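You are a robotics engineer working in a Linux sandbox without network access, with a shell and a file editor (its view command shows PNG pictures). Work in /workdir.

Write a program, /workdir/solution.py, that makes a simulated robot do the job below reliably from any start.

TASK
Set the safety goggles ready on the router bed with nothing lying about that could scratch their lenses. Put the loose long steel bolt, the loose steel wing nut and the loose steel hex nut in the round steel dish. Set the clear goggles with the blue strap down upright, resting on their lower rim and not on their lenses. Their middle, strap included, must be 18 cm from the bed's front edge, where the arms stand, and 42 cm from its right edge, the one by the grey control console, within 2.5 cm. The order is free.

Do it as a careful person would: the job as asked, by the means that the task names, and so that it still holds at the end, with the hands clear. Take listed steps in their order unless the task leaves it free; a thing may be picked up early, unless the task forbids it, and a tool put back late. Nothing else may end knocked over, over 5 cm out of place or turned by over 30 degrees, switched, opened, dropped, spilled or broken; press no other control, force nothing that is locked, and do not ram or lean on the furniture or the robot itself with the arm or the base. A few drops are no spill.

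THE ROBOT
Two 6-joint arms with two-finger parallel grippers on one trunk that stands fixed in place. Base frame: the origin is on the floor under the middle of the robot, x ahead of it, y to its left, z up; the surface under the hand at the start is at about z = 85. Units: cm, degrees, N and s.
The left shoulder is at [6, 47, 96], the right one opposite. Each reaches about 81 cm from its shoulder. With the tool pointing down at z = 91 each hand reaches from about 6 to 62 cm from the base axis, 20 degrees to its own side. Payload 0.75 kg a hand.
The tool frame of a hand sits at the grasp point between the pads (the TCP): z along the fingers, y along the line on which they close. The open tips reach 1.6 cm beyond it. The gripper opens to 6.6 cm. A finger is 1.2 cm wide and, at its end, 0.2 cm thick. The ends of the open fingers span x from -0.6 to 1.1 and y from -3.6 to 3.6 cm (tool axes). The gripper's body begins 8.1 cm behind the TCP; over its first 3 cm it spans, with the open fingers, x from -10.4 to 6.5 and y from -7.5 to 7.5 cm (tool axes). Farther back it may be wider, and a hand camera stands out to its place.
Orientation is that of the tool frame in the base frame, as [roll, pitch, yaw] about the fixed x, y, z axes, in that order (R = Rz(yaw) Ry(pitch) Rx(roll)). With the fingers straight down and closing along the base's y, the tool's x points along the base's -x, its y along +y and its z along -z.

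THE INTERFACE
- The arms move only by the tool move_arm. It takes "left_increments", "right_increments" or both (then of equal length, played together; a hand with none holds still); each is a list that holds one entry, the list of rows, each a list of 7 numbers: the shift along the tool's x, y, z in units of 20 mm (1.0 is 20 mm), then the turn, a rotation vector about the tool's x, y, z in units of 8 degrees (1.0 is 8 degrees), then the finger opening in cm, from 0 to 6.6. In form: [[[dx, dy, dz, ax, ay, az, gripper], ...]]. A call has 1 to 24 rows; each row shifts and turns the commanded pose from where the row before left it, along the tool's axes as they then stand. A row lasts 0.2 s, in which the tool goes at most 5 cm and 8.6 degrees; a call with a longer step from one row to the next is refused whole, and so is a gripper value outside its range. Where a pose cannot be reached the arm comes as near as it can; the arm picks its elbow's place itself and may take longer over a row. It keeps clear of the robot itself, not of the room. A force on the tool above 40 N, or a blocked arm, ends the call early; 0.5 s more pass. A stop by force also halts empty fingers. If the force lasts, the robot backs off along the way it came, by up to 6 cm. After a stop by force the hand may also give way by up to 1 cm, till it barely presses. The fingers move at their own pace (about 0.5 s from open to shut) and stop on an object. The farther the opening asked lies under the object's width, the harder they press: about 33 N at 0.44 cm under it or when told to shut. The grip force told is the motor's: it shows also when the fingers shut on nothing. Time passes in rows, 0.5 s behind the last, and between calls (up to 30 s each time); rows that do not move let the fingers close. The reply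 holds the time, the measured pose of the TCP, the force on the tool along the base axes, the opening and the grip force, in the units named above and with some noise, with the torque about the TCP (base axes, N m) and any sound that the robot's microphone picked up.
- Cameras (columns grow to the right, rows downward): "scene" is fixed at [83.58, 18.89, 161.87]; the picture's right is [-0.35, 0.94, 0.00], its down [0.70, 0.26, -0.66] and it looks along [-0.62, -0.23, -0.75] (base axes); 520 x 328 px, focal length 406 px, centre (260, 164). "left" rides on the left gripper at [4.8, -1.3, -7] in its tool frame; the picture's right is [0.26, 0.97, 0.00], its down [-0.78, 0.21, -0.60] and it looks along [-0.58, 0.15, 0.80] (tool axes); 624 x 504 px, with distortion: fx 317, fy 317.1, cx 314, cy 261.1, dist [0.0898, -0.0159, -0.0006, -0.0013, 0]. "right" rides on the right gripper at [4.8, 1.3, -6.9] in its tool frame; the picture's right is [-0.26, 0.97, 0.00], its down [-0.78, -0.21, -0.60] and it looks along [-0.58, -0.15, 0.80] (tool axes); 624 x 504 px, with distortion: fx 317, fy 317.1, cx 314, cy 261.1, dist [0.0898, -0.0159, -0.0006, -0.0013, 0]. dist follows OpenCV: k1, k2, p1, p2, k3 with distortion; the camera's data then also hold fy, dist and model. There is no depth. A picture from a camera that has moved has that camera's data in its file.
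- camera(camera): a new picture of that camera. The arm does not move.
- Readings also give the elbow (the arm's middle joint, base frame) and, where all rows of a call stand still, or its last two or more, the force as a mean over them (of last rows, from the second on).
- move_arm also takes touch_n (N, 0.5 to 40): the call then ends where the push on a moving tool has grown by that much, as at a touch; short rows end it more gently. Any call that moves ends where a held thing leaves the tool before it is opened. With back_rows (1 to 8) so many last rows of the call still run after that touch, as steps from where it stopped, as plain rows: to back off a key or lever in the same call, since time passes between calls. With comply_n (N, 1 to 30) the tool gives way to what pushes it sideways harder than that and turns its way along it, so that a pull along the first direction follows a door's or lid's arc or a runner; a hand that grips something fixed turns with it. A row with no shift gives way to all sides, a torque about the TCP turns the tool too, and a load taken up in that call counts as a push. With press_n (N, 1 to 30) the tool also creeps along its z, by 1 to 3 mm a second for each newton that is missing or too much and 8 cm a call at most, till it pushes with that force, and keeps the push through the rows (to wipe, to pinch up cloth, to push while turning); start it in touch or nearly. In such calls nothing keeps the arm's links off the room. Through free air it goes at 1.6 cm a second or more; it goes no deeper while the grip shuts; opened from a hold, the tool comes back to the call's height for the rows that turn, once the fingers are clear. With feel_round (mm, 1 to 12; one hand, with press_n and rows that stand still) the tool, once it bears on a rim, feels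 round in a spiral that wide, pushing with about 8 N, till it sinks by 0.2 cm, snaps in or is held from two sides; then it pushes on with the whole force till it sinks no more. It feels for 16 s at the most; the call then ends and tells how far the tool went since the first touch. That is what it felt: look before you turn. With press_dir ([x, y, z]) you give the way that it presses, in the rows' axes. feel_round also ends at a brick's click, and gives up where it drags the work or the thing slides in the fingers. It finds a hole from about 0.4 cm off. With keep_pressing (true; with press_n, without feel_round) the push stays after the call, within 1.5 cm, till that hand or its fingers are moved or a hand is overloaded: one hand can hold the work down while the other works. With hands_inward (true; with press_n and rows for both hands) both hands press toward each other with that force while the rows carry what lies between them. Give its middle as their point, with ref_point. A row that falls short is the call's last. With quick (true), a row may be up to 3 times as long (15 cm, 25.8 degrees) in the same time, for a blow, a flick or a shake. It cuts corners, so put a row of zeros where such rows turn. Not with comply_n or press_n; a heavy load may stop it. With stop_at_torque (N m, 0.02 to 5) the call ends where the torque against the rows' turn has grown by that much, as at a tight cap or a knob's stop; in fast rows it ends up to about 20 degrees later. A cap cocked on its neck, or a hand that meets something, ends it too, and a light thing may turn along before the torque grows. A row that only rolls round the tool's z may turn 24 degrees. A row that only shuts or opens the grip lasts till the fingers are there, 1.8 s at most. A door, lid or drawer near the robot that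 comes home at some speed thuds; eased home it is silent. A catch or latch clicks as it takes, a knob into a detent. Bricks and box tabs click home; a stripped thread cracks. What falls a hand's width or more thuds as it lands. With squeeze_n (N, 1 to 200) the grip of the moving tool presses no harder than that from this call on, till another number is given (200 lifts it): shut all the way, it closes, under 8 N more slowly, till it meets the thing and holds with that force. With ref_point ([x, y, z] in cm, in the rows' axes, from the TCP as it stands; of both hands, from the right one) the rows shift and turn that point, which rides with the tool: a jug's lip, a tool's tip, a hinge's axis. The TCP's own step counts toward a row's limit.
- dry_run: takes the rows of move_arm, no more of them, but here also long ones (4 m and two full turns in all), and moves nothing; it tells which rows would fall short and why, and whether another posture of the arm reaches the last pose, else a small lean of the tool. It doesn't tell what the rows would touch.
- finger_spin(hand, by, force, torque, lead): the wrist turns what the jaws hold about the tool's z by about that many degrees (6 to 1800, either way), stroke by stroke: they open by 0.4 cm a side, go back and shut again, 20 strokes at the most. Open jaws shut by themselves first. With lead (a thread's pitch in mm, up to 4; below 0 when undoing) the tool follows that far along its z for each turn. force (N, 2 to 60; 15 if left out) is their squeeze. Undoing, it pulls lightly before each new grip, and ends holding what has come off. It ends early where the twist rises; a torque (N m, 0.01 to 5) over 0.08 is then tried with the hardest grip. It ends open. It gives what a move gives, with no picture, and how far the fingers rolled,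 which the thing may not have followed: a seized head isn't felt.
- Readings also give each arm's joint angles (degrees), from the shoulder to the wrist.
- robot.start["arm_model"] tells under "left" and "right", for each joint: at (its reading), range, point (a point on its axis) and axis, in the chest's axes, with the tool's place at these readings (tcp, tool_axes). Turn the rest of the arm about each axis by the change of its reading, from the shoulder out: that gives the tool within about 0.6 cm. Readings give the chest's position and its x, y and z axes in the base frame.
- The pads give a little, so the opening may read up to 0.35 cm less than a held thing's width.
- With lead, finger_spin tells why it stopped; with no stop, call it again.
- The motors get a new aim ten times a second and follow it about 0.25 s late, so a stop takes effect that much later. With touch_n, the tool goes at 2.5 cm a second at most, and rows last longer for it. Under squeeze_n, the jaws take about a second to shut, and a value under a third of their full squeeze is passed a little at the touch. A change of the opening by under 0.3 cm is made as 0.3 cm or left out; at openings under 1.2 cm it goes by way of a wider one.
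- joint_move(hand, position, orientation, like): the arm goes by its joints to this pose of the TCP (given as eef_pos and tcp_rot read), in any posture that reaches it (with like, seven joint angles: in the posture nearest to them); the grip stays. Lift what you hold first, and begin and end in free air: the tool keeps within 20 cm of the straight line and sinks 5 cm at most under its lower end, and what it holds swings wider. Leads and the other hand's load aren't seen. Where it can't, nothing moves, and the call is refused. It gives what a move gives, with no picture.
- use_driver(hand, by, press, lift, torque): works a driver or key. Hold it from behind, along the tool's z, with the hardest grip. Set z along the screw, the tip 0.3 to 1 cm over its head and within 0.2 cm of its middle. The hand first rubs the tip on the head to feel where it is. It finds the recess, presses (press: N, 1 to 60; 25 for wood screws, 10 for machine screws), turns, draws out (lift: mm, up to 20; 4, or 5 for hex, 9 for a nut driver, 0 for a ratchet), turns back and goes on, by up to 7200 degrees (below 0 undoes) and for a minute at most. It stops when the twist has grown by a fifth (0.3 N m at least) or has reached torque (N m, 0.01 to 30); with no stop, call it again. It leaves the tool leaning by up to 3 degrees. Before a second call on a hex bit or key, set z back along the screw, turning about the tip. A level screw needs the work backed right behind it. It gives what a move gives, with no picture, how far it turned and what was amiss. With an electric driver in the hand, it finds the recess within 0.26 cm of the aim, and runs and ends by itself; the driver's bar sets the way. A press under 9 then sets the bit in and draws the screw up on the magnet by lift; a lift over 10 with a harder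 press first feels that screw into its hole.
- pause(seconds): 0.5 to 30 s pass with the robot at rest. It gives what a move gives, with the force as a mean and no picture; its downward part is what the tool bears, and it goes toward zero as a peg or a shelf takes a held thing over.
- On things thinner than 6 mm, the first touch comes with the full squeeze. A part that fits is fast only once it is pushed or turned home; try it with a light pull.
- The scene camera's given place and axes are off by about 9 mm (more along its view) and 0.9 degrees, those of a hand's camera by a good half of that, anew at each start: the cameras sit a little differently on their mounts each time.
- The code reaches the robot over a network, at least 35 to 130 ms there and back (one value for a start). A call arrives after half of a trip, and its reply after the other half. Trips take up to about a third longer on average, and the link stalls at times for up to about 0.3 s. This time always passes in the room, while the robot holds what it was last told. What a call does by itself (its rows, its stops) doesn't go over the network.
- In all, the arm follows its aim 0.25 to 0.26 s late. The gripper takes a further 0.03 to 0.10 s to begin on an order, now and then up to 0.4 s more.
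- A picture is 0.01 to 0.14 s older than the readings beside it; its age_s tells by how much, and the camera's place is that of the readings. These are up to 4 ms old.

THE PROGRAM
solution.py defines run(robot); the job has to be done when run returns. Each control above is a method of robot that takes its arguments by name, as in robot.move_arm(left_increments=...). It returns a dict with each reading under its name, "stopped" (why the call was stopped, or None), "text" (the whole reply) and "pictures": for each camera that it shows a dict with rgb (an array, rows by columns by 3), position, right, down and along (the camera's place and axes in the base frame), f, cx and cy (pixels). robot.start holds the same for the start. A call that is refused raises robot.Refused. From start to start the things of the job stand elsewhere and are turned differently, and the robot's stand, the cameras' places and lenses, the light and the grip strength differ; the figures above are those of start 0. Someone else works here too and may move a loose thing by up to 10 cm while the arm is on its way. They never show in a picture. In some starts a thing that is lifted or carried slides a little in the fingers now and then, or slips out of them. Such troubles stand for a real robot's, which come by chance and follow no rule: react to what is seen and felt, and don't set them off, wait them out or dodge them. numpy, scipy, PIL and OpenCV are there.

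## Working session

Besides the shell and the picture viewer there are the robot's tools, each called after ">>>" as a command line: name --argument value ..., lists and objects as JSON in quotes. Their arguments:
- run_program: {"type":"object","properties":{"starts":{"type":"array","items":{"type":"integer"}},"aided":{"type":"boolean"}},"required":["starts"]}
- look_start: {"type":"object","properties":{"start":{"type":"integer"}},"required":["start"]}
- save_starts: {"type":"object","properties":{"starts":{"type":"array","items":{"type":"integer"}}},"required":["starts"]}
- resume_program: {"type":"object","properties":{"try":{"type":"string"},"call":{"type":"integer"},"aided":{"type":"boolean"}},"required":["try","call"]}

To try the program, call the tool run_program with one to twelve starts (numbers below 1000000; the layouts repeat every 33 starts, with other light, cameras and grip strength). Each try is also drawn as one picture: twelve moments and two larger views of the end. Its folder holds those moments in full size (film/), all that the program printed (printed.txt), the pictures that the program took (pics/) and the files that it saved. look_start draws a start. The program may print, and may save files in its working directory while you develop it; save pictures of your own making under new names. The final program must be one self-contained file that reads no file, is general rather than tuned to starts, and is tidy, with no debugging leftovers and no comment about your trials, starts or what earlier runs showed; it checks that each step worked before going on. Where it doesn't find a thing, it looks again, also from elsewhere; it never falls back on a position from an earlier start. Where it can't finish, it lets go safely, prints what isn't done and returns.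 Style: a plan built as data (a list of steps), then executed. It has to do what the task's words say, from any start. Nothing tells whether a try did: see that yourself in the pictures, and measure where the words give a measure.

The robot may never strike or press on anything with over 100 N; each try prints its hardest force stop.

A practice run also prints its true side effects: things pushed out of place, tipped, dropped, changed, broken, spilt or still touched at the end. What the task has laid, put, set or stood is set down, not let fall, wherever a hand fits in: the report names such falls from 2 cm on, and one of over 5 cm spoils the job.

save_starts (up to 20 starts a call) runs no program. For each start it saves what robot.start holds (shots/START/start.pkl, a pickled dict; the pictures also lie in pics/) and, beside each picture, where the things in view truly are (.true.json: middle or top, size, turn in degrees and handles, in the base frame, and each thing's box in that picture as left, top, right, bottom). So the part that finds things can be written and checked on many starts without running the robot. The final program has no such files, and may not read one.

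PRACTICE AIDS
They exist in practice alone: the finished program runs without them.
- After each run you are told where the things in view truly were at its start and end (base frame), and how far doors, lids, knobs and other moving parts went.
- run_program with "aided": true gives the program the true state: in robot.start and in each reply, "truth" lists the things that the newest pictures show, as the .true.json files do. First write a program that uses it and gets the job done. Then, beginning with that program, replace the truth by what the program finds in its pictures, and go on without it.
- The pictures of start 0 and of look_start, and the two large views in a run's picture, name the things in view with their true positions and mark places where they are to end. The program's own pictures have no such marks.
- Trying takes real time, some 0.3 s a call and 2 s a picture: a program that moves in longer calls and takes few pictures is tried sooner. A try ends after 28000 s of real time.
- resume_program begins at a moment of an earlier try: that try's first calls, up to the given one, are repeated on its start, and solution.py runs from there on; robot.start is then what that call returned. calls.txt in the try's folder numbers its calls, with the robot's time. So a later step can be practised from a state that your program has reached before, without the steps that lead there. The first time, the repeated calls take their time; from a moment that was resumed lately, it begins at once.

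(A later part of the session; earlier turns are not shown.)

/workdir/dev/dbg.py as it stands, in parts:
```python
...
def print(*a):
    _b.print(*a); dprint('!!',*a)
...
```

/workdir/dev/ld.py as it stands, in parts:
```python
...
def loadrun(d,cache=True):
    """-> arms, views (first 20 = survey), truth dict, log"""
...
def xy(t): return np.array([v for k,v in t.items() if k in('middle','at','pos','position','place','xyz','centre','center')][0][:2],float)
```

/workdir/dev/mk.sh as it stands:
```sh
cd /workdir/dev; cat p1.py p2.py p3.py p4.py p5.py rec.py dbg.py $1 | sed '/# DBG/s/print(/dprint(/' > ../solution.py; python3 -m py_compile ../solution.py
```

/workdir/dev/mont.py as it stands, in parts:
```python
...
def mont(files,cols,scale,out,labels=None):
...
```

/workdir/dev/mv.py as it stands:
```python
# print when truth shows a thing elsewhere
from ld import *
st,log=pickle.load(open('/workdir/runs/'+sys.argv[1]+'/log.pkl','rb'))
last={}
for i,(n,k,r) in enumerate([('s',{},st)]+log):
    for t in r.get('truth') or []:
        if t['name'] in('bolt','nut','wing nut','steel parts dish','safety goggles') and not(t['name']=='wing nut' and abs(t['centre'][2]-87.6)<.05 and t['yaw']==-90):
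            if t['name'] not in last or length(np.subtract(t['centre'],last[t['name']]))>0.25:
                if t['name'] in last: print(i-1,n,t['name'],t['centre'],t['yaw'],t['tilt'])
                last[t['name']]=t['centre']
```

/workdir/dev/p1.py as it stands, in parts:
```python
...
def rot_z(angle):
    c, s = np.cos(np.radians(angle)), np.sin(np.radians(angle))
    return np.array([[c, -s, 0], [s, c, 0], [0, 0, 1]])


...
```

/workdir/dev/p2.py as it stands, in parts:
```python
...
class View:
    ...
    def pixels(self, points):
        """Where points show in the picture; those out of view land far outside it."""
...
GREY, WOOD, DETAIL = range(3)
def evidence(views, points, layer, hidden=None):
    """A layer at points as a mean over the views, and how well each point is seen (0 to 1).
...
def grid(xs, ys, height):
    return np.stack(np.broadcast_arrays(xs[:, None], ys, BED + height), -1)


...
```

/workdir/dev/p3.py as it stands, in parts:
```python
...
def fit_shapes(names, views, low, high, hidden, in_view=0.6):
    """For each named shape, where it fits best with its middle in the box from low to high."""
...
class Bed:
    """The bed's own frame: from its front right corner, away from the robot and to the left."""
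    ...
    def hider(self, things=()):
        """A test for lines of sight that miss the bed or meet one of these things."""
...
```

>>> run_program --starts '[1,4,7,13]' --aided true

```text
start 1: the program ran to its end; ended at 740 s after 511 calls; force stops 0; side effects: none; picture: runs/014_start1/film.png
truly, at the start (base frame, cm): bolt middle [41.8, 32.4, 85.9], turned -86.0 degrees; steel parts dish middle [40.6, 10.8, 87.1], turned -105.0 degrees; wing nut middle [52.6, 14.7, 86.0], turned -43.0 degrees; nut middle [43.3, 23.9, 85.4], turned 41.0 degrees; safety goggles middle [37.0, -8.0, 88.7], turned 0.0 degrees; router bed front strip top [34.8, 6.0, 85.0], turned -90.0 degrees; locating pin middle [51.0, -7.5, 87.6], turned -90.0 degrees; tool setter pad middle [52.0, -14.0, 86.8], slid to -0.0 (shut 0.0, open 0.3); locating pin middle [54.0, -7.5, 87.6], turned -90.0 degrees; wing nut middle [55.9, 22.1, 87.6], turned -90.0 degrees; tool setter middle [52.0, -14.0, 85.8], turned -90.0 degrees; hold-down clamp middle [56.1, 22.1, 86.0], turned 91.0 degrees; clamp bolt middle [55.9, 22.1, 86.3], turned -90.0 degrees; pin block middle [55.5, -7.5, 86.0], turned -90.0 degrees; locating pin middle [57.0, -7.5, 87.6], turned -90.0 degrees; engraving router bit middle [53.8, -20.5, 87.3], turned -90.0 degrees
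truly, at the end (base frame, cm): bolt middle [38.4, 10.2, 86.9], turned 80.0 degrees; steel parts dish middle [40.0, 9.8, 87.1], turned -102.0 degrees; wing nut middle [40.9, 13.0, 86.9], turned 59.0 degrees; nut middle [41.6, 7.2, 86.8], turned 1.0 degrees; safety goggles middle [39.9, -24.9, 88.7], turned 3.0 degrees; router bed front strip top [34.8, 6.0, 85.0], turned -90.0 degrees; power switch middle [53.5, -60.5, 90.9], turned to 0.0 degrees (shut 0.0, open 90.0); program dial middle [53.5, -51.5, 90.9], turned to 180.0 degrees (shut 0.0, open 180.0); down jog key middle [51.6, -45.8, 90.3], slid to -0.0 (shut 0.0, open 0.3); forward jog key middle [52.0, -40.3, 90.3], slid to -0.0 (shut 0.0, open 0.3); right jog key middle [54.5, -43.0, 90.3], slid to -0.0 (shut 0.0, open 0.3); up jog key middle [57.2, -45.8, 90.3], slid to -0.0 (shut 0.0, open 0.3); pause key middle [60.8, -52.2, 90.3], slid to -0.0 (shut 0.0, open 0.3); emergency stop button middle [62.2, -60.5, 92.0], slid to 0.0 (shut 0.0, open 0.8); back jog key middle [57.0, -40.3, 90.3], slid to -0.0 (shut 0.0, open 0.3); home key middle [59.9, -40.3, 90.3], slid to -0.0 (shut 0.0, open 0.3)
truly, parts that move: tool setter pad slides from 0 (shut) to 3 (open) mm: -0 at the start, -0 to -0 on the way, -0 at the end; emergency stop button slides from 0 (shut) to 8 (open) mm: 0 at the start, 0 to 0 on the way, 0 at the end; program dial turns from 0 (shut) to 180 (open) degrees: 180 at the start, 180 to 180 on the way, 180 at the end; down jog key slides from 0 (shut) to 3 (open) mm: -0 at the start, -0 to -0 on the way, -0 at the end; power switch turns from 0 (shut) to 90 (open) degrees: 0 at the start, 0 to 0 on the way, 0 at the end; up jog key slides from 0 (shut) to 3 (open) mm: -0 at the start,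 -0 to -0 on the way, -0 at the end; forward jog key slides from 0 (shut) to 3 (open) mm: -0 at the start, -0 to -0 on the way, -0 at the end; left jog key slides from 0 (shut) to 3 (open) mm: -0 at the start, -0 to -0 on the way, -0 at the end
calibrated on 1298 matches, to 0.25 px
put the wing nut in the dish: practice drop at 8.1
put the wing nut in the dish: the left arm stopped: stopped in row 8 (left hand): the held thing left the tool; the commanded pose is now the measured one
put the wing nut in the dish: the last look did not show the wing nut in the expected place
put the wing nut in the dish: the wing nut could not be found
put the bolt in the dish: practice drop at 8.4
put the hex nut in the dish: practice drop at 8.5
all done

start 4: the program ran to its end; ended at 547 s after 375 calls; force stops 0; side effects: none; picture: runs/014_start4/film.png
truly, at the start (base frame, cm): bolt middle [35.3, 23.6, 85.9], turned -11.0 degrees; steel parts dish middle [36.8, 9.0, 87.1], turned -58.0 degrees; wing nut middle [53.7, 4.2, 86.0], turned 95.0 degrees; nut middle [45.6, 34.0, 85.4], turned 143.0 degrees; safety goggles middle [37.0, -13.0, 88.7], turned 0.0 degrees; router bed front strip top [34.8, 1.0, 85.0], turned -90.0 degrees; wing nut middle [55.9, 17.1, 87.6], turned -90.0 degrees; locating pin middle [51.0, -12.5, 87.6], turned -90.0 degrees; hold-down clamp middle [56.1, 17.1, 86.0], turned 91.0 degrees; clamp bolt middle [55.9, 17.1, 86.3], turned -90.0 degrees; locating pin middle [54.0, -12.5, 87.6], turned -90.0 degrees; tool setter pad middle [52.0, -19.0, 86.8], slid to -0.0 (shut 0.0, open 0.3); tool setter middle [52.0, -19.0, 85.8], turned -90.0 degrees; pin block middle [55.5, -12.5, 86.0], turned -90.0 degrees; locating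 pin middle [57.0, -12.5, 87.6], turned -90.0 degrees; engraving router bit middle [53.8, -25.5, 87.3], turned -90.0 degrees
truly, at the end (base frame, cm): bolt middle [35.5, 8.7, 87.3], turned -14.0 degrees; steel parts dish middle [36.8, 9.0, 87.1], turned -57.0 degrees; wing nut middle [40.3, 10.3, 86.9], turned 133.0 degrees; nut middle [35.4, 11.7, 86.8], turned -40.0 degrees; safety goggles middle [39.9, -30.1, 88.7], turned 3.0 degrees; router bed front strip top [34.8, 1.0, 85.0], turned -90.0 degrees; down jog key middle [51.6, -50.8, 90.3], slid to -0.0 (shut 0.0, open 0.3); program dial middle [53.5, -56.5, 90.9], turned to 180.0 degrees (shut 0.0, open 180.0); power switch middle [53.5, -65.5, 90.9], turned to 0.0 degrees (shut 0.0, open 90.0); forward jog key middle [52.0, -45.3, 90.3], slid to -0.0 (shut 0.0, open 0.3); right jog key middle [54.5, -48.0, 90.3], slid to -0.0 (shut 0.0, open 0.3); up jog key middle [57.2, -50.8, 90.3], slid to -0.0 (shut 0.0, open 0.3); left jog key middle [54.5, -42.6, 90.3], slid to -0.0 (shut 0.0, open 0.3); back jog key middle [57.0, -45.3, 90.3], slid to -0.0 (shut 0.0, open 0.3); pause key middle [60.8, -57.2, 90.3], slid to -0.0 (shut 0.0, open 0.3); home key middle [59.9, -45.3, 90.3], slid to -0.0 (shut 0.0, open 0.3)
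truly, parts that move: tool setter pad slides from 0 (shut) to 3 (open) mm: -0 at the start, -0 to -0 on the way, -0 at the end; power switch turns from 0 (shut) to 90 (open) degrees: 0 at the start, 0 to 0 on the way, 0 at the end; emergency stop button slides from 0 (shut) to 8 (open) mm: 0 at the start, 0 to 0 on the way, 0 at the end; pause key slides from 0 (shut) to 3 (open) mm: -0 at the start, -0 to -0 on the way, -0 at the end; up jog key slides from 0 (shut) to 3 (open) mm: -0 at the start, -0 to -0 on the way, -0 at the end; right jog key slides from 0 (shut) to 3 (open) mm: -0 at the start, -0 to -0 on the way, -0 at the end; start key slides from 0 (shut) to 3 (open) mm: -0 at the start, -0 to -0 on the way, -0 at the end; forward jog key slides from 0 (shut) to 3 (open) mm: -0 at the start, -0 to -0 on the way, -0 at the end
calibrated on 1008 matches, to 0.33 px
put the wing nut in the dish: practice drop at 8.1
put the bolt in the dish: practice drop at 8.9
put the bolt in the dish: the left arm stopped: stopped in row 6 (left hand): the held thing left the tool; the commanded pose is now the measured one
put the bolt in the dish: the left arm stopped: stopped in row 2 (left hand): the held thing left the tool; the commanded pose is now the measured one
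put the hex nut in the dish: practice drop at 8.0
all done

start 7: the program ran to its end; ended at 556 s after 381 calls; force stops 0; side effects: none; picture: runs/014_start7/film.png
truly, at the start (base frame, cm): bolt middle [43.5, 29.4, 85.9], turned 150.0 degrees; steel parts dish middle [29.9, 8.4, 87.1], turned -60.0 degrees; wing nut middle [48.9, 9.3, 86.0], turned -20.0 degrees; nut middle [35.5, 29.2, 85.4], turned 69.0 degrees; safety goggles middle [33.7, -11.3, 88.7], turned 180.0 degrees; router bed front strip top [34.8, 1.0, 85.0], turned -90.0 degrees; locating pin middle [51.0, -12.5, 87.6], turned -90.0 degrees; wing nut middle [55.9, 17.1, 87.6], turned -90.0 degrees; locating pin middle [54.0, -12.5, 87.6], turned -90.0 degrees; hold-down clamp middle [56.1, 17.1, 86.0], turned 91.0 degrees; tool setter pad middle [52.0, -19.0, 86.8], slid to -0.0 (shut 0.0, open 0.3); clamp bolt middle [55.9, 17.1, 86.3], turned -90.0 degrees; tool setter middle [52.0, -19.0, 85.8], turned -90.0 degrees; pin block middle [55.5, -12.5, 86.0], turned -90.0 degrees; locating pin middle [57.0, -12.5, 87.6], turned -90.0 degrees; engraving router bit middle [53.8, -25.5, 87.3], turned -90.0 degrees
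truly, at the end (base frame, cm): bolt middle [29.8, 9.1, 87.0], turned 131.0 degrees; steel parts dish middle [29.0, 7.2, 87.1], turned -64.0 degrees; wing nut middle [29.0, 4.4, 87.4], turned 164.0 degrees; nut middle [25.9, 7.1, 86.8], turned 75.0 degrees; safety goggles middle [40.0, -29.8, 88.7], turned 180.0 degrees; router bed front strip top [34.8, 1.0, 85.0], turned -90.0 degrees; down jog key middle [51.6, -50.8, 90.3], slid to -0.0 (shut 0.0, open 0.3); program dial middle [53.5, -56.5, 90.9], turned to 180.0 degrees (shut 0.0, open 180.0); forward jog key middle [52.0, -45.3, 90.3], slid to -0.0 (shut 0.0, open 0.3); power switch middle [53.5, -65.5, 90.9], turned to 0.0 degrees (shut 0.0, open 90.0); right jog key middle [54.5, -48.0, 90.3], slid to -0.0 (shut 0.0, open 0.3); up jog key middle [57.2, -50.8, 90.3], slid to -0.0 (shut 0.0, open 0.3); back jog key middle [57.0, -45.3, 90.3], slid to -0.0 (shut 0.0, open 0.3); pause key middle [60.8, -57.2, 90.3], slid to -0.0 (shut 0.0, open 0.3); home key middle [59.9, -45.3, 90.3], slid to -0.0 (shut 0.0, open 0.3); emergency stop button middle [62.2, -65.5, 92.0], slid to 0.0 (shut 0.0, open 0.8)
truly, parts that move: tool setter pad slides from 0 (shut) to 3 (open) mm: -0 at the start, -0 to -0 on the way, -0 at the end; emergency stop button slides from 0 (shut) to 8 (open) mm: 0 at the start, 0 to 0 on the way, 0 at the end; down jog key slides from 0 (shut) to 3 (open) mm: -0 at the start, -0 to -0 on the way, -0 at the end; pause key slides from 0 (shut) to 3 (open) mm: -0 at the start, -0 to -0 on the way, -0 at the end; up jog key slides from 0 (shut) to 3 (open) mm: -0 at the start, -0 to -0 on the way, -0 at the end; right jog key slides from 0 (shut) to 3 (open) mm: -0 at the start, -0 to -0 on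 the way, -0 at the end; forward jog key slides from 0 (shut) to 3 (open) mm: -0 at the start, -0 to -0 on the way, -0 at the end; power switch turns from 0 (shut) to 90 (open) degrees: 0 at the start, 0 to 0 on the way, 0 at the end
calibrated on 1272 matches, to 0.27 px
put the wing nut in the dish: practice drop at 8.2
put the bolt in the dish: practice drop at 9.0
put the bolt in the dish: the left arm stopped: stopped in row 7 (left hand): the held thing left the tool; the commanded pose is now the measured one
put the hex nut in the dish: practice drop at 8.3
all done

start 13: the program ran to its end; ended at 527 s after 352 calls; force stops 0; side effects: none; picture: runs/014_start13/film.png
truly, at the start (base frame, cm): bolt middle [39.2, 18.0, 85.9], turned -138.0 degrees; steel parts dish middle [30.4, 4.8, 87.1], turned 95.0 degrees; wing nut middle [53.8, 8.5, 86.0], turned 171.0 degrees; nut middle [38.6, 34.9, 85.4], turned 17.0 degrees; safety goggles middle [37.0, -13.0, 88.7], turned 0.0 degrees; router bed front strip top [34.8, 1.0, 85.0], turned -90.0 degrees; wing nut middle [55.9, 17.1, 87.6], turned -90.0 degrees; locating pin middle [51.0, -12.5, 87.6], turned -90.0 degrees; hold-down clamp middle [56.1, 17.1, 86.0], turned 91.0 degrees; clamp bolt middle [55.9, 17.1, 86.3], turned -90.0 degrees; locating pin middle [54.0, -12.5, 87.6], turned -90.0 degrees; tool setter pad middle [52.0, -19.0, 86.8], slid to -0.0 (shut 0.0, open 0.3); tool setter middle [52.0, -19.0, 85.8], turned -90.0 degrees; pin block middle [55.5, -12.5, 86.0], turned -90.0 degrees; locating pin middle [57.0, -12.5, 87.6], turned -90.0 degrees; engraving router bit middle [53.8, -25.5, 87.3], turned -90.0 degrees
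truly, at the end (base frame, cm): bolt middle [30.8, 3.3, 87.0], turned 39.0 degrees; steel parts dish middle [30.0, 4.5, 87.1], turned 94.0 degrees; wing nut middle [27.8, 7.3, 87.0], turned -33.0 degrees; nut middle [27.0, 4.2, 86.8], turned 47.0 degrees; safety goggles middle [39.8, -30.2, 88.7], turned 1.0 degrees; router bed front strip top [34.8, 1.0, 85.0], turned -90.0 degrees; down jog key middle [51.6, -50.8, 90.3], slid to -0.0 (shut 0.0, open 0.3); program dial middle [53.5, -56.5, 90.9], turned to 180.0 degrees (shut 0.0, open 180.0); power switch middle [53.5, -65.5, 90.9], turned to 0.0 degrees (shut 0.0, open 90.0); forward jog key middle [52.0, -45.3, 90.3], slid to -0.0 (shut 0.0, open 0.3); right jog key middle [54.5, -48.0, 90.3], slid to -0.0 (shut 0.0, open 0.3); up jog key middle [57.2, -50.8, 90.3], slid to -0.0 (shut 0.0, open 0.3); left jog key middle [54.5, -42.6, 90.3], slid to -0.0 (shut 0.0, open 0.3); back jog key middle [57.0, -45.3, 90.3], slid to -0.0 (shut 0.0, open 0.3); pause key middle [60.8, -57.2, 90.3], slid to -0.0 (shut 0.0, open 0.3); home key middle [59.9, -45.3, 90.3], slid to -0.0 (shut 0.0, open 0.3)
truly, parts that move: tool setter pad slides from 0 (shut) to 3 (open) mm: -0 at the start, -0 to -0 on the way, -0 at the end; emergency stop button slides from 0 (shut) to 8 (open) mm: 0 at the start, 0 to 0 on the way, 0 at the end; pause key slides from 0 (shut) to 3 (open) mm: -0 at the start, -0 to -0 on the way, -0 at the end; up jog key slides from 0 (shut) to 3 (open) mm: -0 at the start, -0 to -0 on the way, -0 at the end; right jog key slides from 0 (shut) to 3 (open) mm: -0 at the start, -0 to -0 on the way, -0 at the end; start key slides from 0 (shut) to 3 (open) mm: -0 at the start, -0 to -0 on the way, -0 at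 the end; forward jog key slides from 0 (shut) to 3 (open) mm: -0 at the start, -0 to -0 on the way, -0 at the end; program dial turns from 0 (shut) to 180 (open) degrees: 180 at the start, 180 to 180 on the way, 180 at the end
calibrated on 1339 matches, to 0.31 px
put the wing nut in the dish: practice drop at 8.9
put the bolt in the dish: practice drop at 7.7
put the hex nut in the dish: practice drop at 8.7
all done
```

```bash
cd /workdir/dev; sh mk.sh; python3 mv.py 014_start1 | grep -v "bolt\|gogg\| move_arm nut" | awk 'NR>3' | head -24 | cut -d' ' -f1,3-; grep -v "^[0-9]* \[\|dish wrong\|seen \[\]" ../runs/014_start1/dbg.txt | cut -c1-100 | sed -n 6,36p
```

```text
58 wing nut [49.2, 11.9, 85.5] 178.0 114
79 steel parts dish [37.4, 12.6, 87.2] -109.0 2
80 steel parts dish [37.1, 12.9, 87.6] -107.0 6
81 steel parts dish [37.3, 12.8, 87.1] -108.0 0
110 wing nut [49.4, 12.7, 85.6] -168.0 108
111 wing nut [49.1, 12.9, 90.8] -168.0 108
112 wing nut [44.3, 14.7, 89.1] -168.0 180
138 steel parts dish [35.1, 12.4, 87.2] -106.0 2
138 wing nut [42.0, 14.6, 89.4] -165.0 178
139 wing nut [42.2, 14.6, 89.1] -166.0 180
181 steel parts dish [33.7, 9.4, 87.5] -106.0 6
181 wing nut [40.6, 11.4, 90.0] -166.0 174
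182 steel parts dish [33.6, 9.0, 87.6] -107.0 7
182 wing nut [40.5, 10.9, 90.1] -166.0 173
183 steel parts dish [33.7, 9.3, 87.1] -107.0 0
183 wing nut [40.6, 11.3, 89.1] -166.0 180
362 steel parts dish [36.2, 8.6, 87.3] -108.0 3
362 wing nut [37.6, 11.7, 87.1] 53.0 111
363 steel parts dish [36.0, 8.6, 87.1] -108.0 0
420 steel parts dish [39.5, 9.8, 87.2] -106.0 2
420 wing nut [40.7, 13.0, 87.0] 55.0 113
421 steel parts dish [40.1, 9.9, 87.5] -102.0 5
421 wing nut [41.0, 13.1, 87.1] 59.0 112
422 steel parts dish [40.0, 9.8, 87.1] -102.0 0
60 !! put the wing nut in the dish: practice drop at 8.1
69 seen [('dish', [40.2, 10.9], 0.95)]
75 together 1 0.25
75 odd wing nut [47.8 12.5] 0.47
75 seen [('wing nut', [47.8, 12.5], 0.47)]
91 seen [('dish', [36.9, 12.9], 0.97)]
97 together 1 0.3
97 odd wing nut [47.8 12.1] 0.48
97 seen [('wing nut', [47.8, 12.1], 0.48)]
97 grasp wing nut left across 90 lean 4 off 10 uneven -2 room 0.8
100 glance wing nut [ 0.25 -0.13] 7 0.48
111 gap 1.06
113 !! put the wing nut in the dish: the left arm stopped: stopped in row 8 (left hand): the held th
122 seen [('dish', [36.9, 12.9], 0.95)]
128 together 1 0.07
128 odd wing nut [45.4 16.1] 0.39
134 together 1 0.22
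134 odd wing nut [45.  14.7] 0.55
134 seen [('wing nut', [45.0, 14.7], 0.55)]
149 seen [('dish', [34.9, 12.5], 0.95)]
155 together 1 0.34
155 odd wing nut [40.8 13.7] 0.54
155 seen [('wing nut', [40.8, 13.7], 0.54)]
155 grasp wing nut left across 90 lean 28 off -19 uneven 4 room -0.7
158 glance wing nut [-2. -2.] 142 0.0
158 !! put the wing nut in the dish: the last look did not show the wing nut in the expected place
165 seen [('dish', [34.8, 12.5], 0.95)]
171 together 1 0.33
177 together 1 0.15
177 odd wing nut [42.5 14.8] 0.5
177 seen [('wing nut', [42.5, 14.8], 0.5)]
```

```bash
cd /workdir/dev; cat > e25.py <<'EOF'
from ld import *
ims=[];lab=[];S=[]
for d in sorted(glob.glob('/workdir/runs/014*')):
    arms,V,T,log=loadrun(d);bed=Bed(V[:20]);c=xy(T['steel parts dish'])
    off=fit_shapes(['dish'],V[:20],c-1,c+1,bed.hider())['dish'].place-c
    idx=[i for i,(n,k,r) in enumerate(log) if n=='camera']
    for l in open(d+'/dbg.txt'):
        if ' seen [(\'wing nut' in l and int(l.split()[0])>50:
            vs=[V[j] for j,i in enumerate(idx) if i<int(l.split()[0])][-3:]
            t=[t for v in vs for t in v.truth if t['name']=='wing nut' and t['centre'][2]<86.2]
            if not t: continue
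            t=t[0];o=np.arange(-3,3.01,.03);p=xy(t)+off
            P=grid(o,o,.5)@rot_z(t['yaw']).T+[*p,0]
            im=cv2.cvtColor(np.uint8(np.clip(255*evidence(vs,P,GREY)[0],0,255)),cv2.COLOR_GRAY2BGR);im[::33,::33]=(0,0,255);im[1::33,1::33]=(0,0,255)
            u=np.float32(vs[0].pixels(P));ims+=[im,cv2.remap(vs[0].rgb[...,::-1].copy(),u,None,cv2.INTER_CUBIC)];lab+=['%s t%d'%(d[-2:],t['tilt'])]*2
            print(l.strip()[:60],p.round(1),t['yaw'],t['size']);S.append((vs,p,t['yaw'],bed))
mont(ims[:12],6,1,'o.png',lab)
EOF
python3 e25.py | grep -v calib; grep -h "glance bolt\|glance hex" ../runs/014*/dbg.txt | awk '{printf "%s ", $NF}'
```

```text
75 seen [('wing nut', [47.8, 12.5], 0.47)] [48.7 12. ] 178.0 [3.8, 1.2, 1.9]
97 seen [('wing nut', [47.8, 12.1], 0.48)] [48.7 12. ] 178.0 [3.8, 1.2, 1.9]
75 seen [('wing nut', [38.1, 11.0], 0.53)] [37.5 10.9] 4.0 [3.8, 1.2, 1.9]
77 seen [('wing nut', [49.0, 9.8], 0.52)] [49.2  9.2] 115.0 [3.8, 1.2, 1.9]
75 seen [('wing nut', [42.1, 13.4], 0.83)] [42.1 13.4] -158.0 [3.8, 1.2, 1.9]
0.85 0.84 0.91 0.88 0.83 0.84 0.91 0.91 0.89 0.83 0.85 0.84 0.93 0.93 0.87 0.84 0.82 0.9 0.88 
```

View /workdir/dev/o.png

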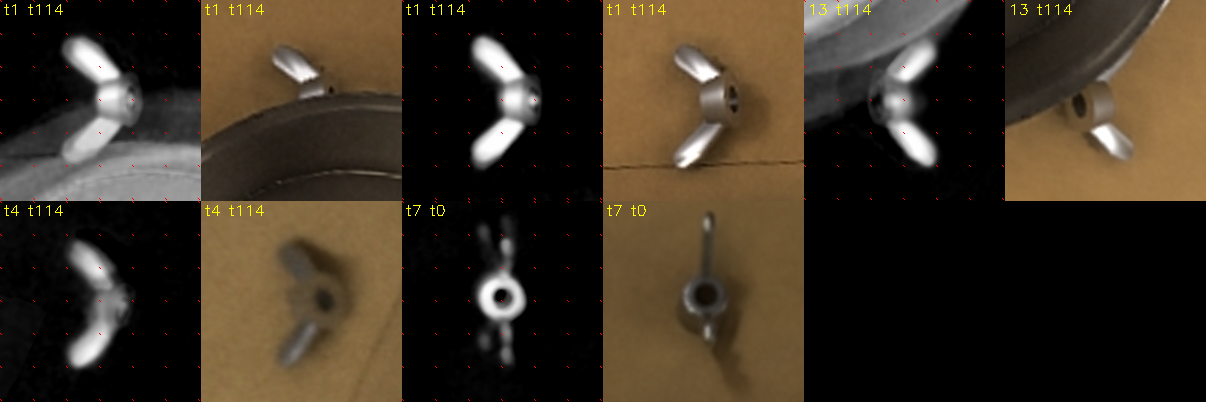

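```bash
cd /workdir && wc -l dev/p*.py && cat dev/p1.py dev/p2.py
```

```text
  260 dev/p1.py
  197 dev/p1_old.py
  205 dev/p2.py
  177 dev/p2_old.py
  337 dev/p3.py
  204 dev/p3_old.py
  198 dev/p4.py
  399 dev/p5.py
 1977 total
"""Put the loose bolt, wing nut and hex nut in the dish and set the goggles on their mark.

Both hands first photograph the bed. Those pictures calibrate the arms and cameras and show where
the bed's edges and the things are. Each thing is then looked at closely, picked, set down and
checked. Lengths are in cm, angles in degrees, forces in N; places are in the base frame.
"""
from dataclasses import dataclass, replace
from functools import cache, cached_property, partial
from itertools import combinations, permutations, product
from operator import attrgetter

import cv2
import numpy as np
from scipy import ndimage
from scipy.optimize import least_squares, minimize
from scipy.spatial import KDTree
from scipy.spatial.transform import Rotation

BED = 85.0                      # height of the router bed
FROM_FRONT, FROM_RIGHT = 18.0, 42.0     # where the goggles' middle is to be

UPPER_ARM, FOREARM, HAND = 30.594, 30.0, 20.0
CROOK = 11.31                   # the upper arm's bend, which offsets shoulder and elbow readings
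JOINT_LOW = np.array([-120, -60, 32, -110, 12, -171])
JOINT_HIGH = np.array([120, 67, 165, 110, 122, 171])
# A turning joint trails its command by its sag and by its friction, the shoulder more when it is out far.
SAG, FRICTION = np.array([0, -.97, -.37, 0, 0, 0]), np.array([.2, .8, .45, .22, .22, .22])
WIDE = 6.6                      # the widest opening
TIP = np.array([0.32, 0.0, 1.6])        # between the fingertips, in the tool frame
TIP_CORNERS = np.array([[0.87, -3.37, 1.6], [0.87, 3.37, 1.6]])     # of the open fingers
# How far the six joints' zeros, the camera's place and the camera's turn may be off.
ERROR_SPREAD = np.array([1, .4, .5, 3, 1.5, 3, .4, .4, .5, .35, .35, .35])

# Poses (x, y, z, yaw, pitch, roll) whose pictures cover the bed from many wrist postures.
SURVEY = {
    "left": [(30, 4, 119, 80, 20, -15), (48, 8, 105, 50, 35, -20), (51, 37, 114, 90, 35, -15),
             (25, 42, 109, -10, 10, -10), (39, 27, 113, -140, 20, -5), (40, 43, 114, -160, 30, -5),
             (54, 38, 116, -120, 10, 10), (38, 12, 114, 150, 30, -15), (41, 7, 114, -150, 35, 10),
             (30, 10, 111, -150, 35, 5)],
    "right": [(34, -77, 108, 80, 20, 20), (32, -63, 114, 80, 30, 15), (31, -33, 108, 0, 25, -5),
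              (41, -9, 107, -10, 30, 20), (34, -5, 119, -90, 35, 10), (52, -11, 112, -100, 30, 20),
              (36, -48, 114, -110, 30, 15), (49, -63, 113, -130, 35, -5), (33, -10, 115, 150, 35, 0),
              (38, -6, 112, 160, 30, -15)],
}
PARK = {"left": (32, 52, 110, 0, 0, 0), "right": (32, -56, 110, 0, 0, 0)}


class Trouble(Exception):
    """A step did not go as it should."""


# ---------------------------------------------------------------------------------- geometry

def rot_y(angle):
    c, s = np.cos(np.radians(angle)), np.sin(np.radians(angle))
    return np.array([[c, 0, s], [0, 1, 0], [-s, 0, c]])


def rot_z(angle):
    c, s = np.cos(np.radians(angle)), np.sin(np.radians(angle))
    return np.array([[c, -s, 0], [s, c, 0], [0, 0, 1]])


def turn(vector):
    return Rotation.from_rotvec(vector, degrees=True).as_matrix()


def turn_vector(matrix):
    return Rotation.from_matrix(matrix).as_rotvec(degrees=True)


def length(vectors):
    return np.linalg.norm(vectors, axis=-1)


def bearing(vector):
    return np.degrees(np.arctan2(vector[1], vector[0]))


def over(place, height=0.0):
    """The point at this height over a place on the bed."""
    return np.array([place[0], place[1], BED + height])


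def downward(yaw, pitch=0.0, roll=0.0):
    """Tool axes with the fingers down, then rolled, pitched and yawed."""
    return rot_z(yaw) @ rot_y(pitch) @ turn([roll, 0, 0]) @ np.diag([-1.0, 1.0, -1.0])


def listed_pose(entry):
    return np.array(entry[:3], float), downward(*entry[3:])


def line(start, end, pace):
    """Poses from start to end, on average pace apart, that begin and end gently."""
    twist = turn_vector(end[1] @ start[1].T)
    count = int(max(length(end[0] - start[0]) / pace, length(twist) / 2.8)) + 1
    shares = (1 - np.cos(np.linspace(0, np.pi, count + 1)[1:])) / 2
    return [(start[0] + share * (end[0] - start[0]), turn(share * twist) @ start[1]) for share in shares]


def raised(pose, by):
    return pose[0] + [0, 0, by], pose[1]


def drawn_back(pose, height):
    """The pose moved along the fingers till the tips are at this height over the bed."""
    tip, axes = pose
    return tip + axes[:, 2] * (BED + height - tip[2]) / axes[2, 2], axes


# -------------------------------------------------------------------------------------- arms

class Arm:
    """One arm. A pose is the fingertips' true one; a read pose is the TCP's, as the robot has it."""

    def __init__(self, robot, side):
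        self.robot, self.side = robot, side
        self.sense = 1 if side == "right" else -1
        start = robot.start
        self.shoulder = np.add(start["chest position"], start["arm_model"][side]["point"][1])
        self.errors = np.zeros(12)
        self.fingers = None     # mask of the open fingers in the hand's picture
        self.bed_tint = None
        self.reply = start
        self.opening = WIDE
        self.command = self.read_pose()
        place, axes = self.command
        picture = start["pictures"][side]
        self.given_mount = (axes.T @ (picture["position"] - place), axes.T @ camera_axes(picture))

    def read_pose(self):
        angles = self.reply[self.side + "_tcp_rot"]
        return (np.array(self.reply[self.side + "_eef_pos"], float),
                Rotation.from_euler("xyz", angles, degrees=True).as_matrix())

    @property
    def gap(self):
        return self.reply[self.side + "_finger_gap"]

    @property
    def upward_force(self):
        return self.reply.get(self.side + "_mean force", self.reply[self.side + "_ft_force"])[2]

    @property
    def joints(self):
        return self.inverse(*self.read_pose())

    @property
    def pose(self):
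        place, axes = self.forward(self.joints + self.errors[:6])
        return place + axes @ TIP, axes

    @property
    def height(self):
        return self.pose[0][2] - BED

    @property
    def mount(self):
        return self.given_mount[0] + self.errors[6:9], turn(self.errors[9:]) @ self.given_mount[1]

    def forward(self, joints):
        waist = rot_z(self.sense * joints[0])
        upper = waist @ rot_y(joints[1] + CROOK)
        fore = waist @ rot_y(joints[1] + joints[2])
        axes = fore @ rot_z(self.sense * joints[3]) @ rot_y(joints[4]) @ rot_z(self.sense * joints[5])
        return self.shoulder + UPPER_ARM * upper[:, 2] + FOREARM * fore[:, 2] + HAND * axes[:, 2], axes

    def inverse(self, place, axes):
        def corner(a, b, opposite):
            return np.degrees(np.arccos(np.clip((a * a + b * b - opposite ** 2) / (2 * a * b), -1, 1)))

        wrist = place - HAND * axes[:, 2] - self.shoulder
        span = length(wrist)
        shoulder = np.degrees(np.arccos(wrist[2] / span)) - corner(UPPER_ARM, span, FOREARM) - CROOK
        elbow = 180 - corner(UPPER_ARM, FOREARM, span) + CROOK
        rest = (rot_z(bearing(wrist)) @ rot_y(shoulder + elbow)).T @ axes
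        return np.array([self.sense * bearing(wrist), shoulder, elbow, self.sense * bearing(rest[:, 2]),
                         np.degrees(np.arccos(np.clip(rest[2, 2], -1, 1))),
                         self.sense * bearing([-rest[2, 0], rest[2, 1]])])

    def joints_for(self, pose):
        """The joint readings at which the hand has this pose."""
        joints = self.inverse(pose[0] - pose[1] @ TIP, pose[1]) - self.errors[:6]
        return (joints + 180) % 360 - 180

    def reaches(self, *poses):
        return all(np.all((JOINT_LOW < joints) & (joints < JOINT_HIGH))
                   for joints in map(self.joints_for, poses))

    def note(self, reply):
        self.reply = reply
        if reply["stopped"]:
            self.command = self.read_pose()
            raise Trouble(f"the {self.side} arm stopped: {reply['stopped']}")

    def swing(self, pose):
        """Go to a pose through free air, by the joints."""
        joints = self.joints_for(pose)
        place, axes = self.forward(joints)
        angles = Rotation.from_matrix(axes).as_euler("xyz", degrees=True)
        reply = self.robot.joint_move(hand=self.side, position=place.tolist(), orientation=angles.tolist(),
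                                      like=np.insert(joints, 2, 0).tolist())
        self.command = place, axes
        self.note(reply)

    def play(self, read_poses, **options):
        for first in range(0, len(read_poses), 24):
            path = [self.command] + read_poses[first:first + 24]
            rows = [np.r_[axes.T @ (next_place - place) / 2, turn_vector(axes.T @ next_axes) / 8,
                          self.opening].tolist()
                    for (place, axes), (next_place, next_axes) in zip(path, path[1:])]
            reply = self.robot.move_arm(**{self.side + "_increments": [rows]}, **options)
            self.command = path[-1]
            self.note(reply)

    def glide(self, goal, pace=1.2):
        """Go to a pose on a straight line, each joint's command leading by what the joint trails."""
        path = np.array([self.joints] + [self.joints_for(pose) for pose in line(self.pose, goal, pace)])
        loads = 1 + path * [0, 1 / 65, 0, 0, 0, 0]
        drag = ((self.inverse(*self.command) - path[0]) / loads[0] - SAG) / FRICTION
        read_poses = []
        for last, joints, load in zip(path, path[1:], loads[1:]):
            drag = np.clip(drag + (joints - last) / 0.08, np.minimum(drag, -1), np.maximum(drag, 1))
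            read_poses.append(self.forward(joints + load * (SAG + FRICTION * drag)))
        self.play(read_poses)

    def settle(self, goal, pace, within):
        """Glide to a pose and correct what is left, unless the hand has come down on something."""
        for _ in range(4):
            self.glide(goal, pace)
            if length((self.pose[0] - goal[0]) * [1, 1, 0.4]) < within:
                break
            if self.upward_force > 16:
                raise Trouble(f"the {self.side} hand came down on something")

    def feel_down(self, goal):
        """Sink in small steps till the hand bears on something, at about this pose; then ease off."""
        self.settle(raised(goal, 1.5), 0.8, 0.15)
        self.glide(raised(goal, 0.55), 0.25)
        step, pushed = 0.15, 0.0
        above = self.pose[0][2] - goal[0][2]
        DBG = [round(above, 2).item()]  # DBG
        while above > -0.45 and pushed < (0.26 if above < 0.35 else 0.55):
            self.play([raised(self.command, -step)])
            last, above = above, self.pose[0][2] - goal[0][2]
            pushed = 0.0 if last - above > 0.6 * step else pushed + step - (last - above)
            DBG.append(round(above, 2).item())  # DBG
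        print(DBG, (self.pose[0] - goal[0])[:2].round(2), self.upward_force)  # DBG
        self.play([raised(self.command, pushed + 0.1)])
        return above

    def grip(self, opening, **options):
        self.opening = min(opening, WIDE)
        self.play([self.command] * 3, **options)

    def look(self):
        return View(self, self.robot.camera(camera=self.side)["pictures"][self.side])


# ---------------------------------------------------------------------------------- pictures

def camera_axes(picture):
    return Rotation.from_matrix(np.c_[picture["right"], picture["down"], picture["along"]]).as_matrix()


def finger_spread(up, gap):
    """How far the fingers extend along the tool's x and y at this distance behind their tips."""
    return np.stack([0.55 + 0.37 * up, gap / 2 + 0.3 + 0.35 * up, up], -1)


class View:
    """A hand camera's picture with the camera's true pose."""

    def __init__(self, arm, picture):
        self.arm, self.rgb, self.gap = arm, np.asarray(picture["rgb"], np.uint8), arm.gap
        self.lens = np.array([[picture["f"], 0, picture["cx"] - 0.5],
                              [0, picture.get("fy", picture["f"]), picture["cy"] - 0.5], [0, 0, 1]])
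        self.distortion = np.array(picture.get("dist", np.zeros(5)), float)
        tool_axes = camera_axes(picture) @ arm.given_mount[1].T
        self.joints = arm.inverse(picture["position"] - tool_axes @ arm.given_mount[0], tool_axes)
        self.relocate()

    def relocate(self):
        """Take over the arm's calibration."""
        self.tool = place, axes = self.arm.forward(self.joints + self.arm.errors[:6])
        mount_place, mount_axes = self.arm.mount
        self.place, self.axes = place + axes @ mount_place, axes @ mount_axes

    def rays(self, pixels):
        """Unit rays through pixels, in the camera's axes."""
        flat = cv2.undistortPoints(np.float64(pixels).reshape(-1, 1, 2), self.lens, self.distortion)
        rays = np.c_[flat.reshape(-1, 2), np.ones(len(flat))]
        return rays / length(rays)[:, None]

    def pixels(self, points):
        """Where points show in the picture; those out of view land far outside it."""
        local = (np.asarray(points, float) - self.place) @ self.axes
        depth = np.maximum(local[..., 2], 0.55 * length(local[..., :2]) + 1e-9)
        x, y = local[..., 0] / depth, local[..., 1] / depth
        k1, k2, p1, p2, k3 = self.distortion
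        r = x * x + y * y
        gain = 1 + r * (k1 + r * (k2 + r * k3))
        bent = np.stack([x * gain + 2 * p1 * x * y + p2 * (r + 2 * x * x),
                         y * gain + 2 * p2 * x * y + p1 * (r + 2 * y * y)], -1)
        return bent * self.lens.diagonal()[:2] + self.lens[:2, 2]

    def outline(self, solids, margin):
        """A mask of what convex solids, given by their points, cover in the picture."""
        mask = np.zeros(self.rgb.shape[:2], np.uint8)
        for solid in solids:
            if np.any((solid - self.place) @ self.axes[:, 2] > 0):
                hull = cv2.convexHull(np.int32(self.pixels(solid)))
                width = 2 * margin * self.lens[0, 0] / length(solid - self.place).mean()
                cv2.polylines(cv2.fillConvexPoly(mask, hull, 1), [hull], True, 1, int(width) + 3)
        return mask > 0

    @cached_property
    def layers(self):
        """Per pixel: how grey, how like the bed and how detailed it is, and whether no finger hides it."""
        fingers = self.arm.fingers
        if self.gap < WIDE - 0.2:
            wedge = np.array([finger_spread(up, self.gap) * [x, y, -1]
                              for up, x, y in product((0, 7), (-1, 1), (-1, 1))])
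            fingers = self.outline([self.tool[0] + (TIP + wedge) @ self.tool[1].T], 0)
            fingers = np.maximum.accumulate(fingers)
        free = cv2.erode(np.uint8(~fingers), np.ones((11, 11)))
        red, green, blue = cv2.split(cv2.GaussianBlur(np.float32(self.rgb), (0, 0), 0.7))
        tint = np.log((blue + 5) / (red * self.arm.bed_tint + 5))
        bed = (free > 0) & (abs(tint) < 0.15) & (red > 45)
        wood = np.clip(2 - tint / 0.2, 0, 1) * np.clip(red / np.median(np.append(red[bed], 100)), 0, 1)
        light = np.log(green + 15)
        detail = abs(light - cv2.GaussianBlur(light, (0, 0), 3))
        return np.float32(np.dstack([np.clip(tint / 0.6, -0.1, 1), wood, np.clip(detail / 0.15, 0, 1), free]))

    def sample(self, points, hidden):
        """The layers at a list of points, with the last one turned into this view's weight there."""
        pixels = np.float32(np.resize(self.pixels(points), (len(points) // 1024 + 1, 1024, 2)))
        values = cv2.remap(self.layers, pixels, None, cv2.INTER_LINEAR).reshape(-1, 4)[:len(points)]
        seen = np.flatnonzero(values[:, 3] > 0)
        sight = points[seen] - self.place
        distance = length(sight)
        values[seen, 3] *= (35 * sight[:, 2] / distance / np.maximum(distance, 18)) ** 2
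        if hidden:
            values[seen[hidden(self, sight, pixels.reshape(-1, 2)[seen])], 3] = 0
        return values


GREY, WOOD, DETAIL = range(3)


def evidence(views, points, layer, hidden=None):
    """A layer at points as a mean over the views, and how well each point is seen (0 to 1).

    A surface shows sharply only in points at its own height. hidden(view, sight lines, pixels)
    tells which lines of sight are to be left out.
    """
    total, weight = 0.0, 0.0
    for view in views:
        values = view.sample(points.reshape(-1, 3), hidden).reshape(points.shape[:-1] + (4,))
        total, weight = total + values[..., layer] * values[..., 3], weight + values[..., 3]
    return total / (weight + 1e-4), np.minimum(weight / 0.1, 1)


def grid(xs, ys, height):
    return np.stack(np.broadcast_arrays(xs[:, None], ys, BED + height), -1)


# ------------------------------------------------------------------------------- calibration

def find_fingers(views):
    """The open fingers' mask (what is dark in all of a hand's views) and rays to their tips' corners."""
    red = np.percentile([view.rgb[..., 0] for view in views], 80, axis=0)
    dark = ndimage.binary_opening(red < 0.55 * np.percentile(red, 70))
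    labels, _ = ndimage.label(dark)
    mask = dark & (np.bincount(labels.ravel())[labels] > 5000)
    rows, columns = np.nonzero(mask & ~ndimage.binary_erosion(mask, border_value=1))
    rays = views[0].rays(np.c_[columns, rows])
    place, axes = views[0].arm.given_mount
    along = rays @ axes.T
    rim = place + along * (TIP[2] - place[2]) / np.maximum(along[:, 2:], 0.05)
    outward = rim[:, 0] - abs(rim[:, 1])
    tips = [rays[np.argmax(outward - 100 * (length(rim - corner) > 2.5))] for corner in TIP_CORNERS]
    return mask, np.array(tips)


def find_bed_tint(views):
    """The ratio of blue to red in which a camera shows the brown bed."""
    red, green, blue = np.float32([view.rgb[::4, ::4] for view in views]).T
    brown = (red > 1.35 * blue) & (red > green) & (green > blue) & (red > 50)
    return np.median(blue[brown] / red[brown])


def match_views(views):
    """Features seen in two views each: the views' numbers and the two rays."""
    sift, matcher = cv2.SIFT_create(nfeatures=1500, contrastThreshold=0.012), cv2.BFMatcher()
    features = {}
    for number, view in enumerate(views):
        free = cv2.erode(np.uint8(~view.arm.fingers), np.ones((15, 15)))
        spots, looks = sift.detectAndCompute(cv2.cvtColor(view.rgb, cv2.COLOR_RGB2GRAY), free)
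        if len(spots) > 20:
            features[number] = (view.rays([spot.pt for spot in spots]),
                                np.sqrt(looks / looks.sum(1, keepdims=True)))
    pairs, rays = [], []
    for a, b in combinations(features, 2):
        nearest = matcher.knnMatch(features[a][1], features[b][1], k=2)
        found = np.array([(features[a][0][m.queryIdx], features[b][0][m.trainIdx])
                          for m, rival in nearest if m.distance < 0.78 * rival.distance])
        if len(found) < 12:
            continue
        landing = [view.place + ray * (BED + 2 - view.place[2]) / np.minimum(ray[:, 2:], -0.05)
                   for view, ray in ((views[a], found[:, 0] @ views[a].axes.T),
                                     (views[b], found[:, 1] @ views[b].axes.T))]
        found = found[length(landing[0] - landing[1]) < 15]
        if len(found) < 12:
            continue
        flat = found[..., :2] / found[..., 2:]
        _, agree = cv2.findEssentialMat(flat[:, 0].copy(), flat[:, 1].copy(), np.eye(3), cv2.RANSAC,
                                        0.999, 0.004)
        if agree is not None and agree.sum() >= 10:
            rays.extend(found[agree.ravel() > 0])
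            pairs.extend([(a, b)] * int(agree.sum()))
    return np.array(pairs), np.array(rays)


def calibrate(arms, views):
    """Fit the joints' zeros and the cameras' mounts so that matched rays meet."""
    tips = []
    for arm in arms:
        own_views = [view for view in views if view.arm is arm]
        arm.fingers, corners = find_fingers(own_views)
        arm.bed_tint = find_bed_tint(own_views)
        tips.append(corners)
    pairs, rays = match_views(views)
    if len(pairs) < 200:
        raise Trouble("the pictures have too little in common to calibrate the arms")
    focal = views[0].lens[0, 0]

    def ray_gaps(errors):
        for arm, own in zip(arms, errors.reshape(len(arms), -1)):
            arm.errors = own.copy()
        for view in views:
            view.relocate()
        places = np.array([view.place for view in views])[pairs]
        along = np.einsum("npij,npj->npi", np.array([view.axes for view in views])[pairs], rays)
        normals = np.cross((places[:, 1] - places[:, 0])[:, None], along)
        return focal * (normals[:, 0] * along[:, 1]).sum(1) / length(normals.reshape(-1, 6))

    def misfit(errors, scale):
        gaps = ray_gaps(errors) / scale
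        corners = np.array([(TIP_CORNERS - arm.mount[0]) @ arm.mount[1] for arm in arms])
        off = focal * (corners / length(corners)[..., None] - tips).ravel() / (5 * scale)
        return np.r_[0.5 * np.sign(gaps) * np.sqrt(np.log1p(gaps ** 2)),
                     3.0 * np.sign(off) * np.sqrt(np.log1p(off ** 2)),
                     errors / np.tile(ERROR_SPREAD, len(arms))]

    errors = np.zeros(len(ERROR_SPREAD) * len(arms))
    for scale in (10, 3, 0.7):
        errors = least_squares(misfit, errors, args=(scale,), max_nfev=15).x
    left_over = np.median(abs(ray_gaps(errors)))
    print(f"calibrated on {len(pairs)} matches, to {left_over:.2f} px")
    if left_over > 0.8:
        raise Trouble("the pictures do not agree after calibration")
```

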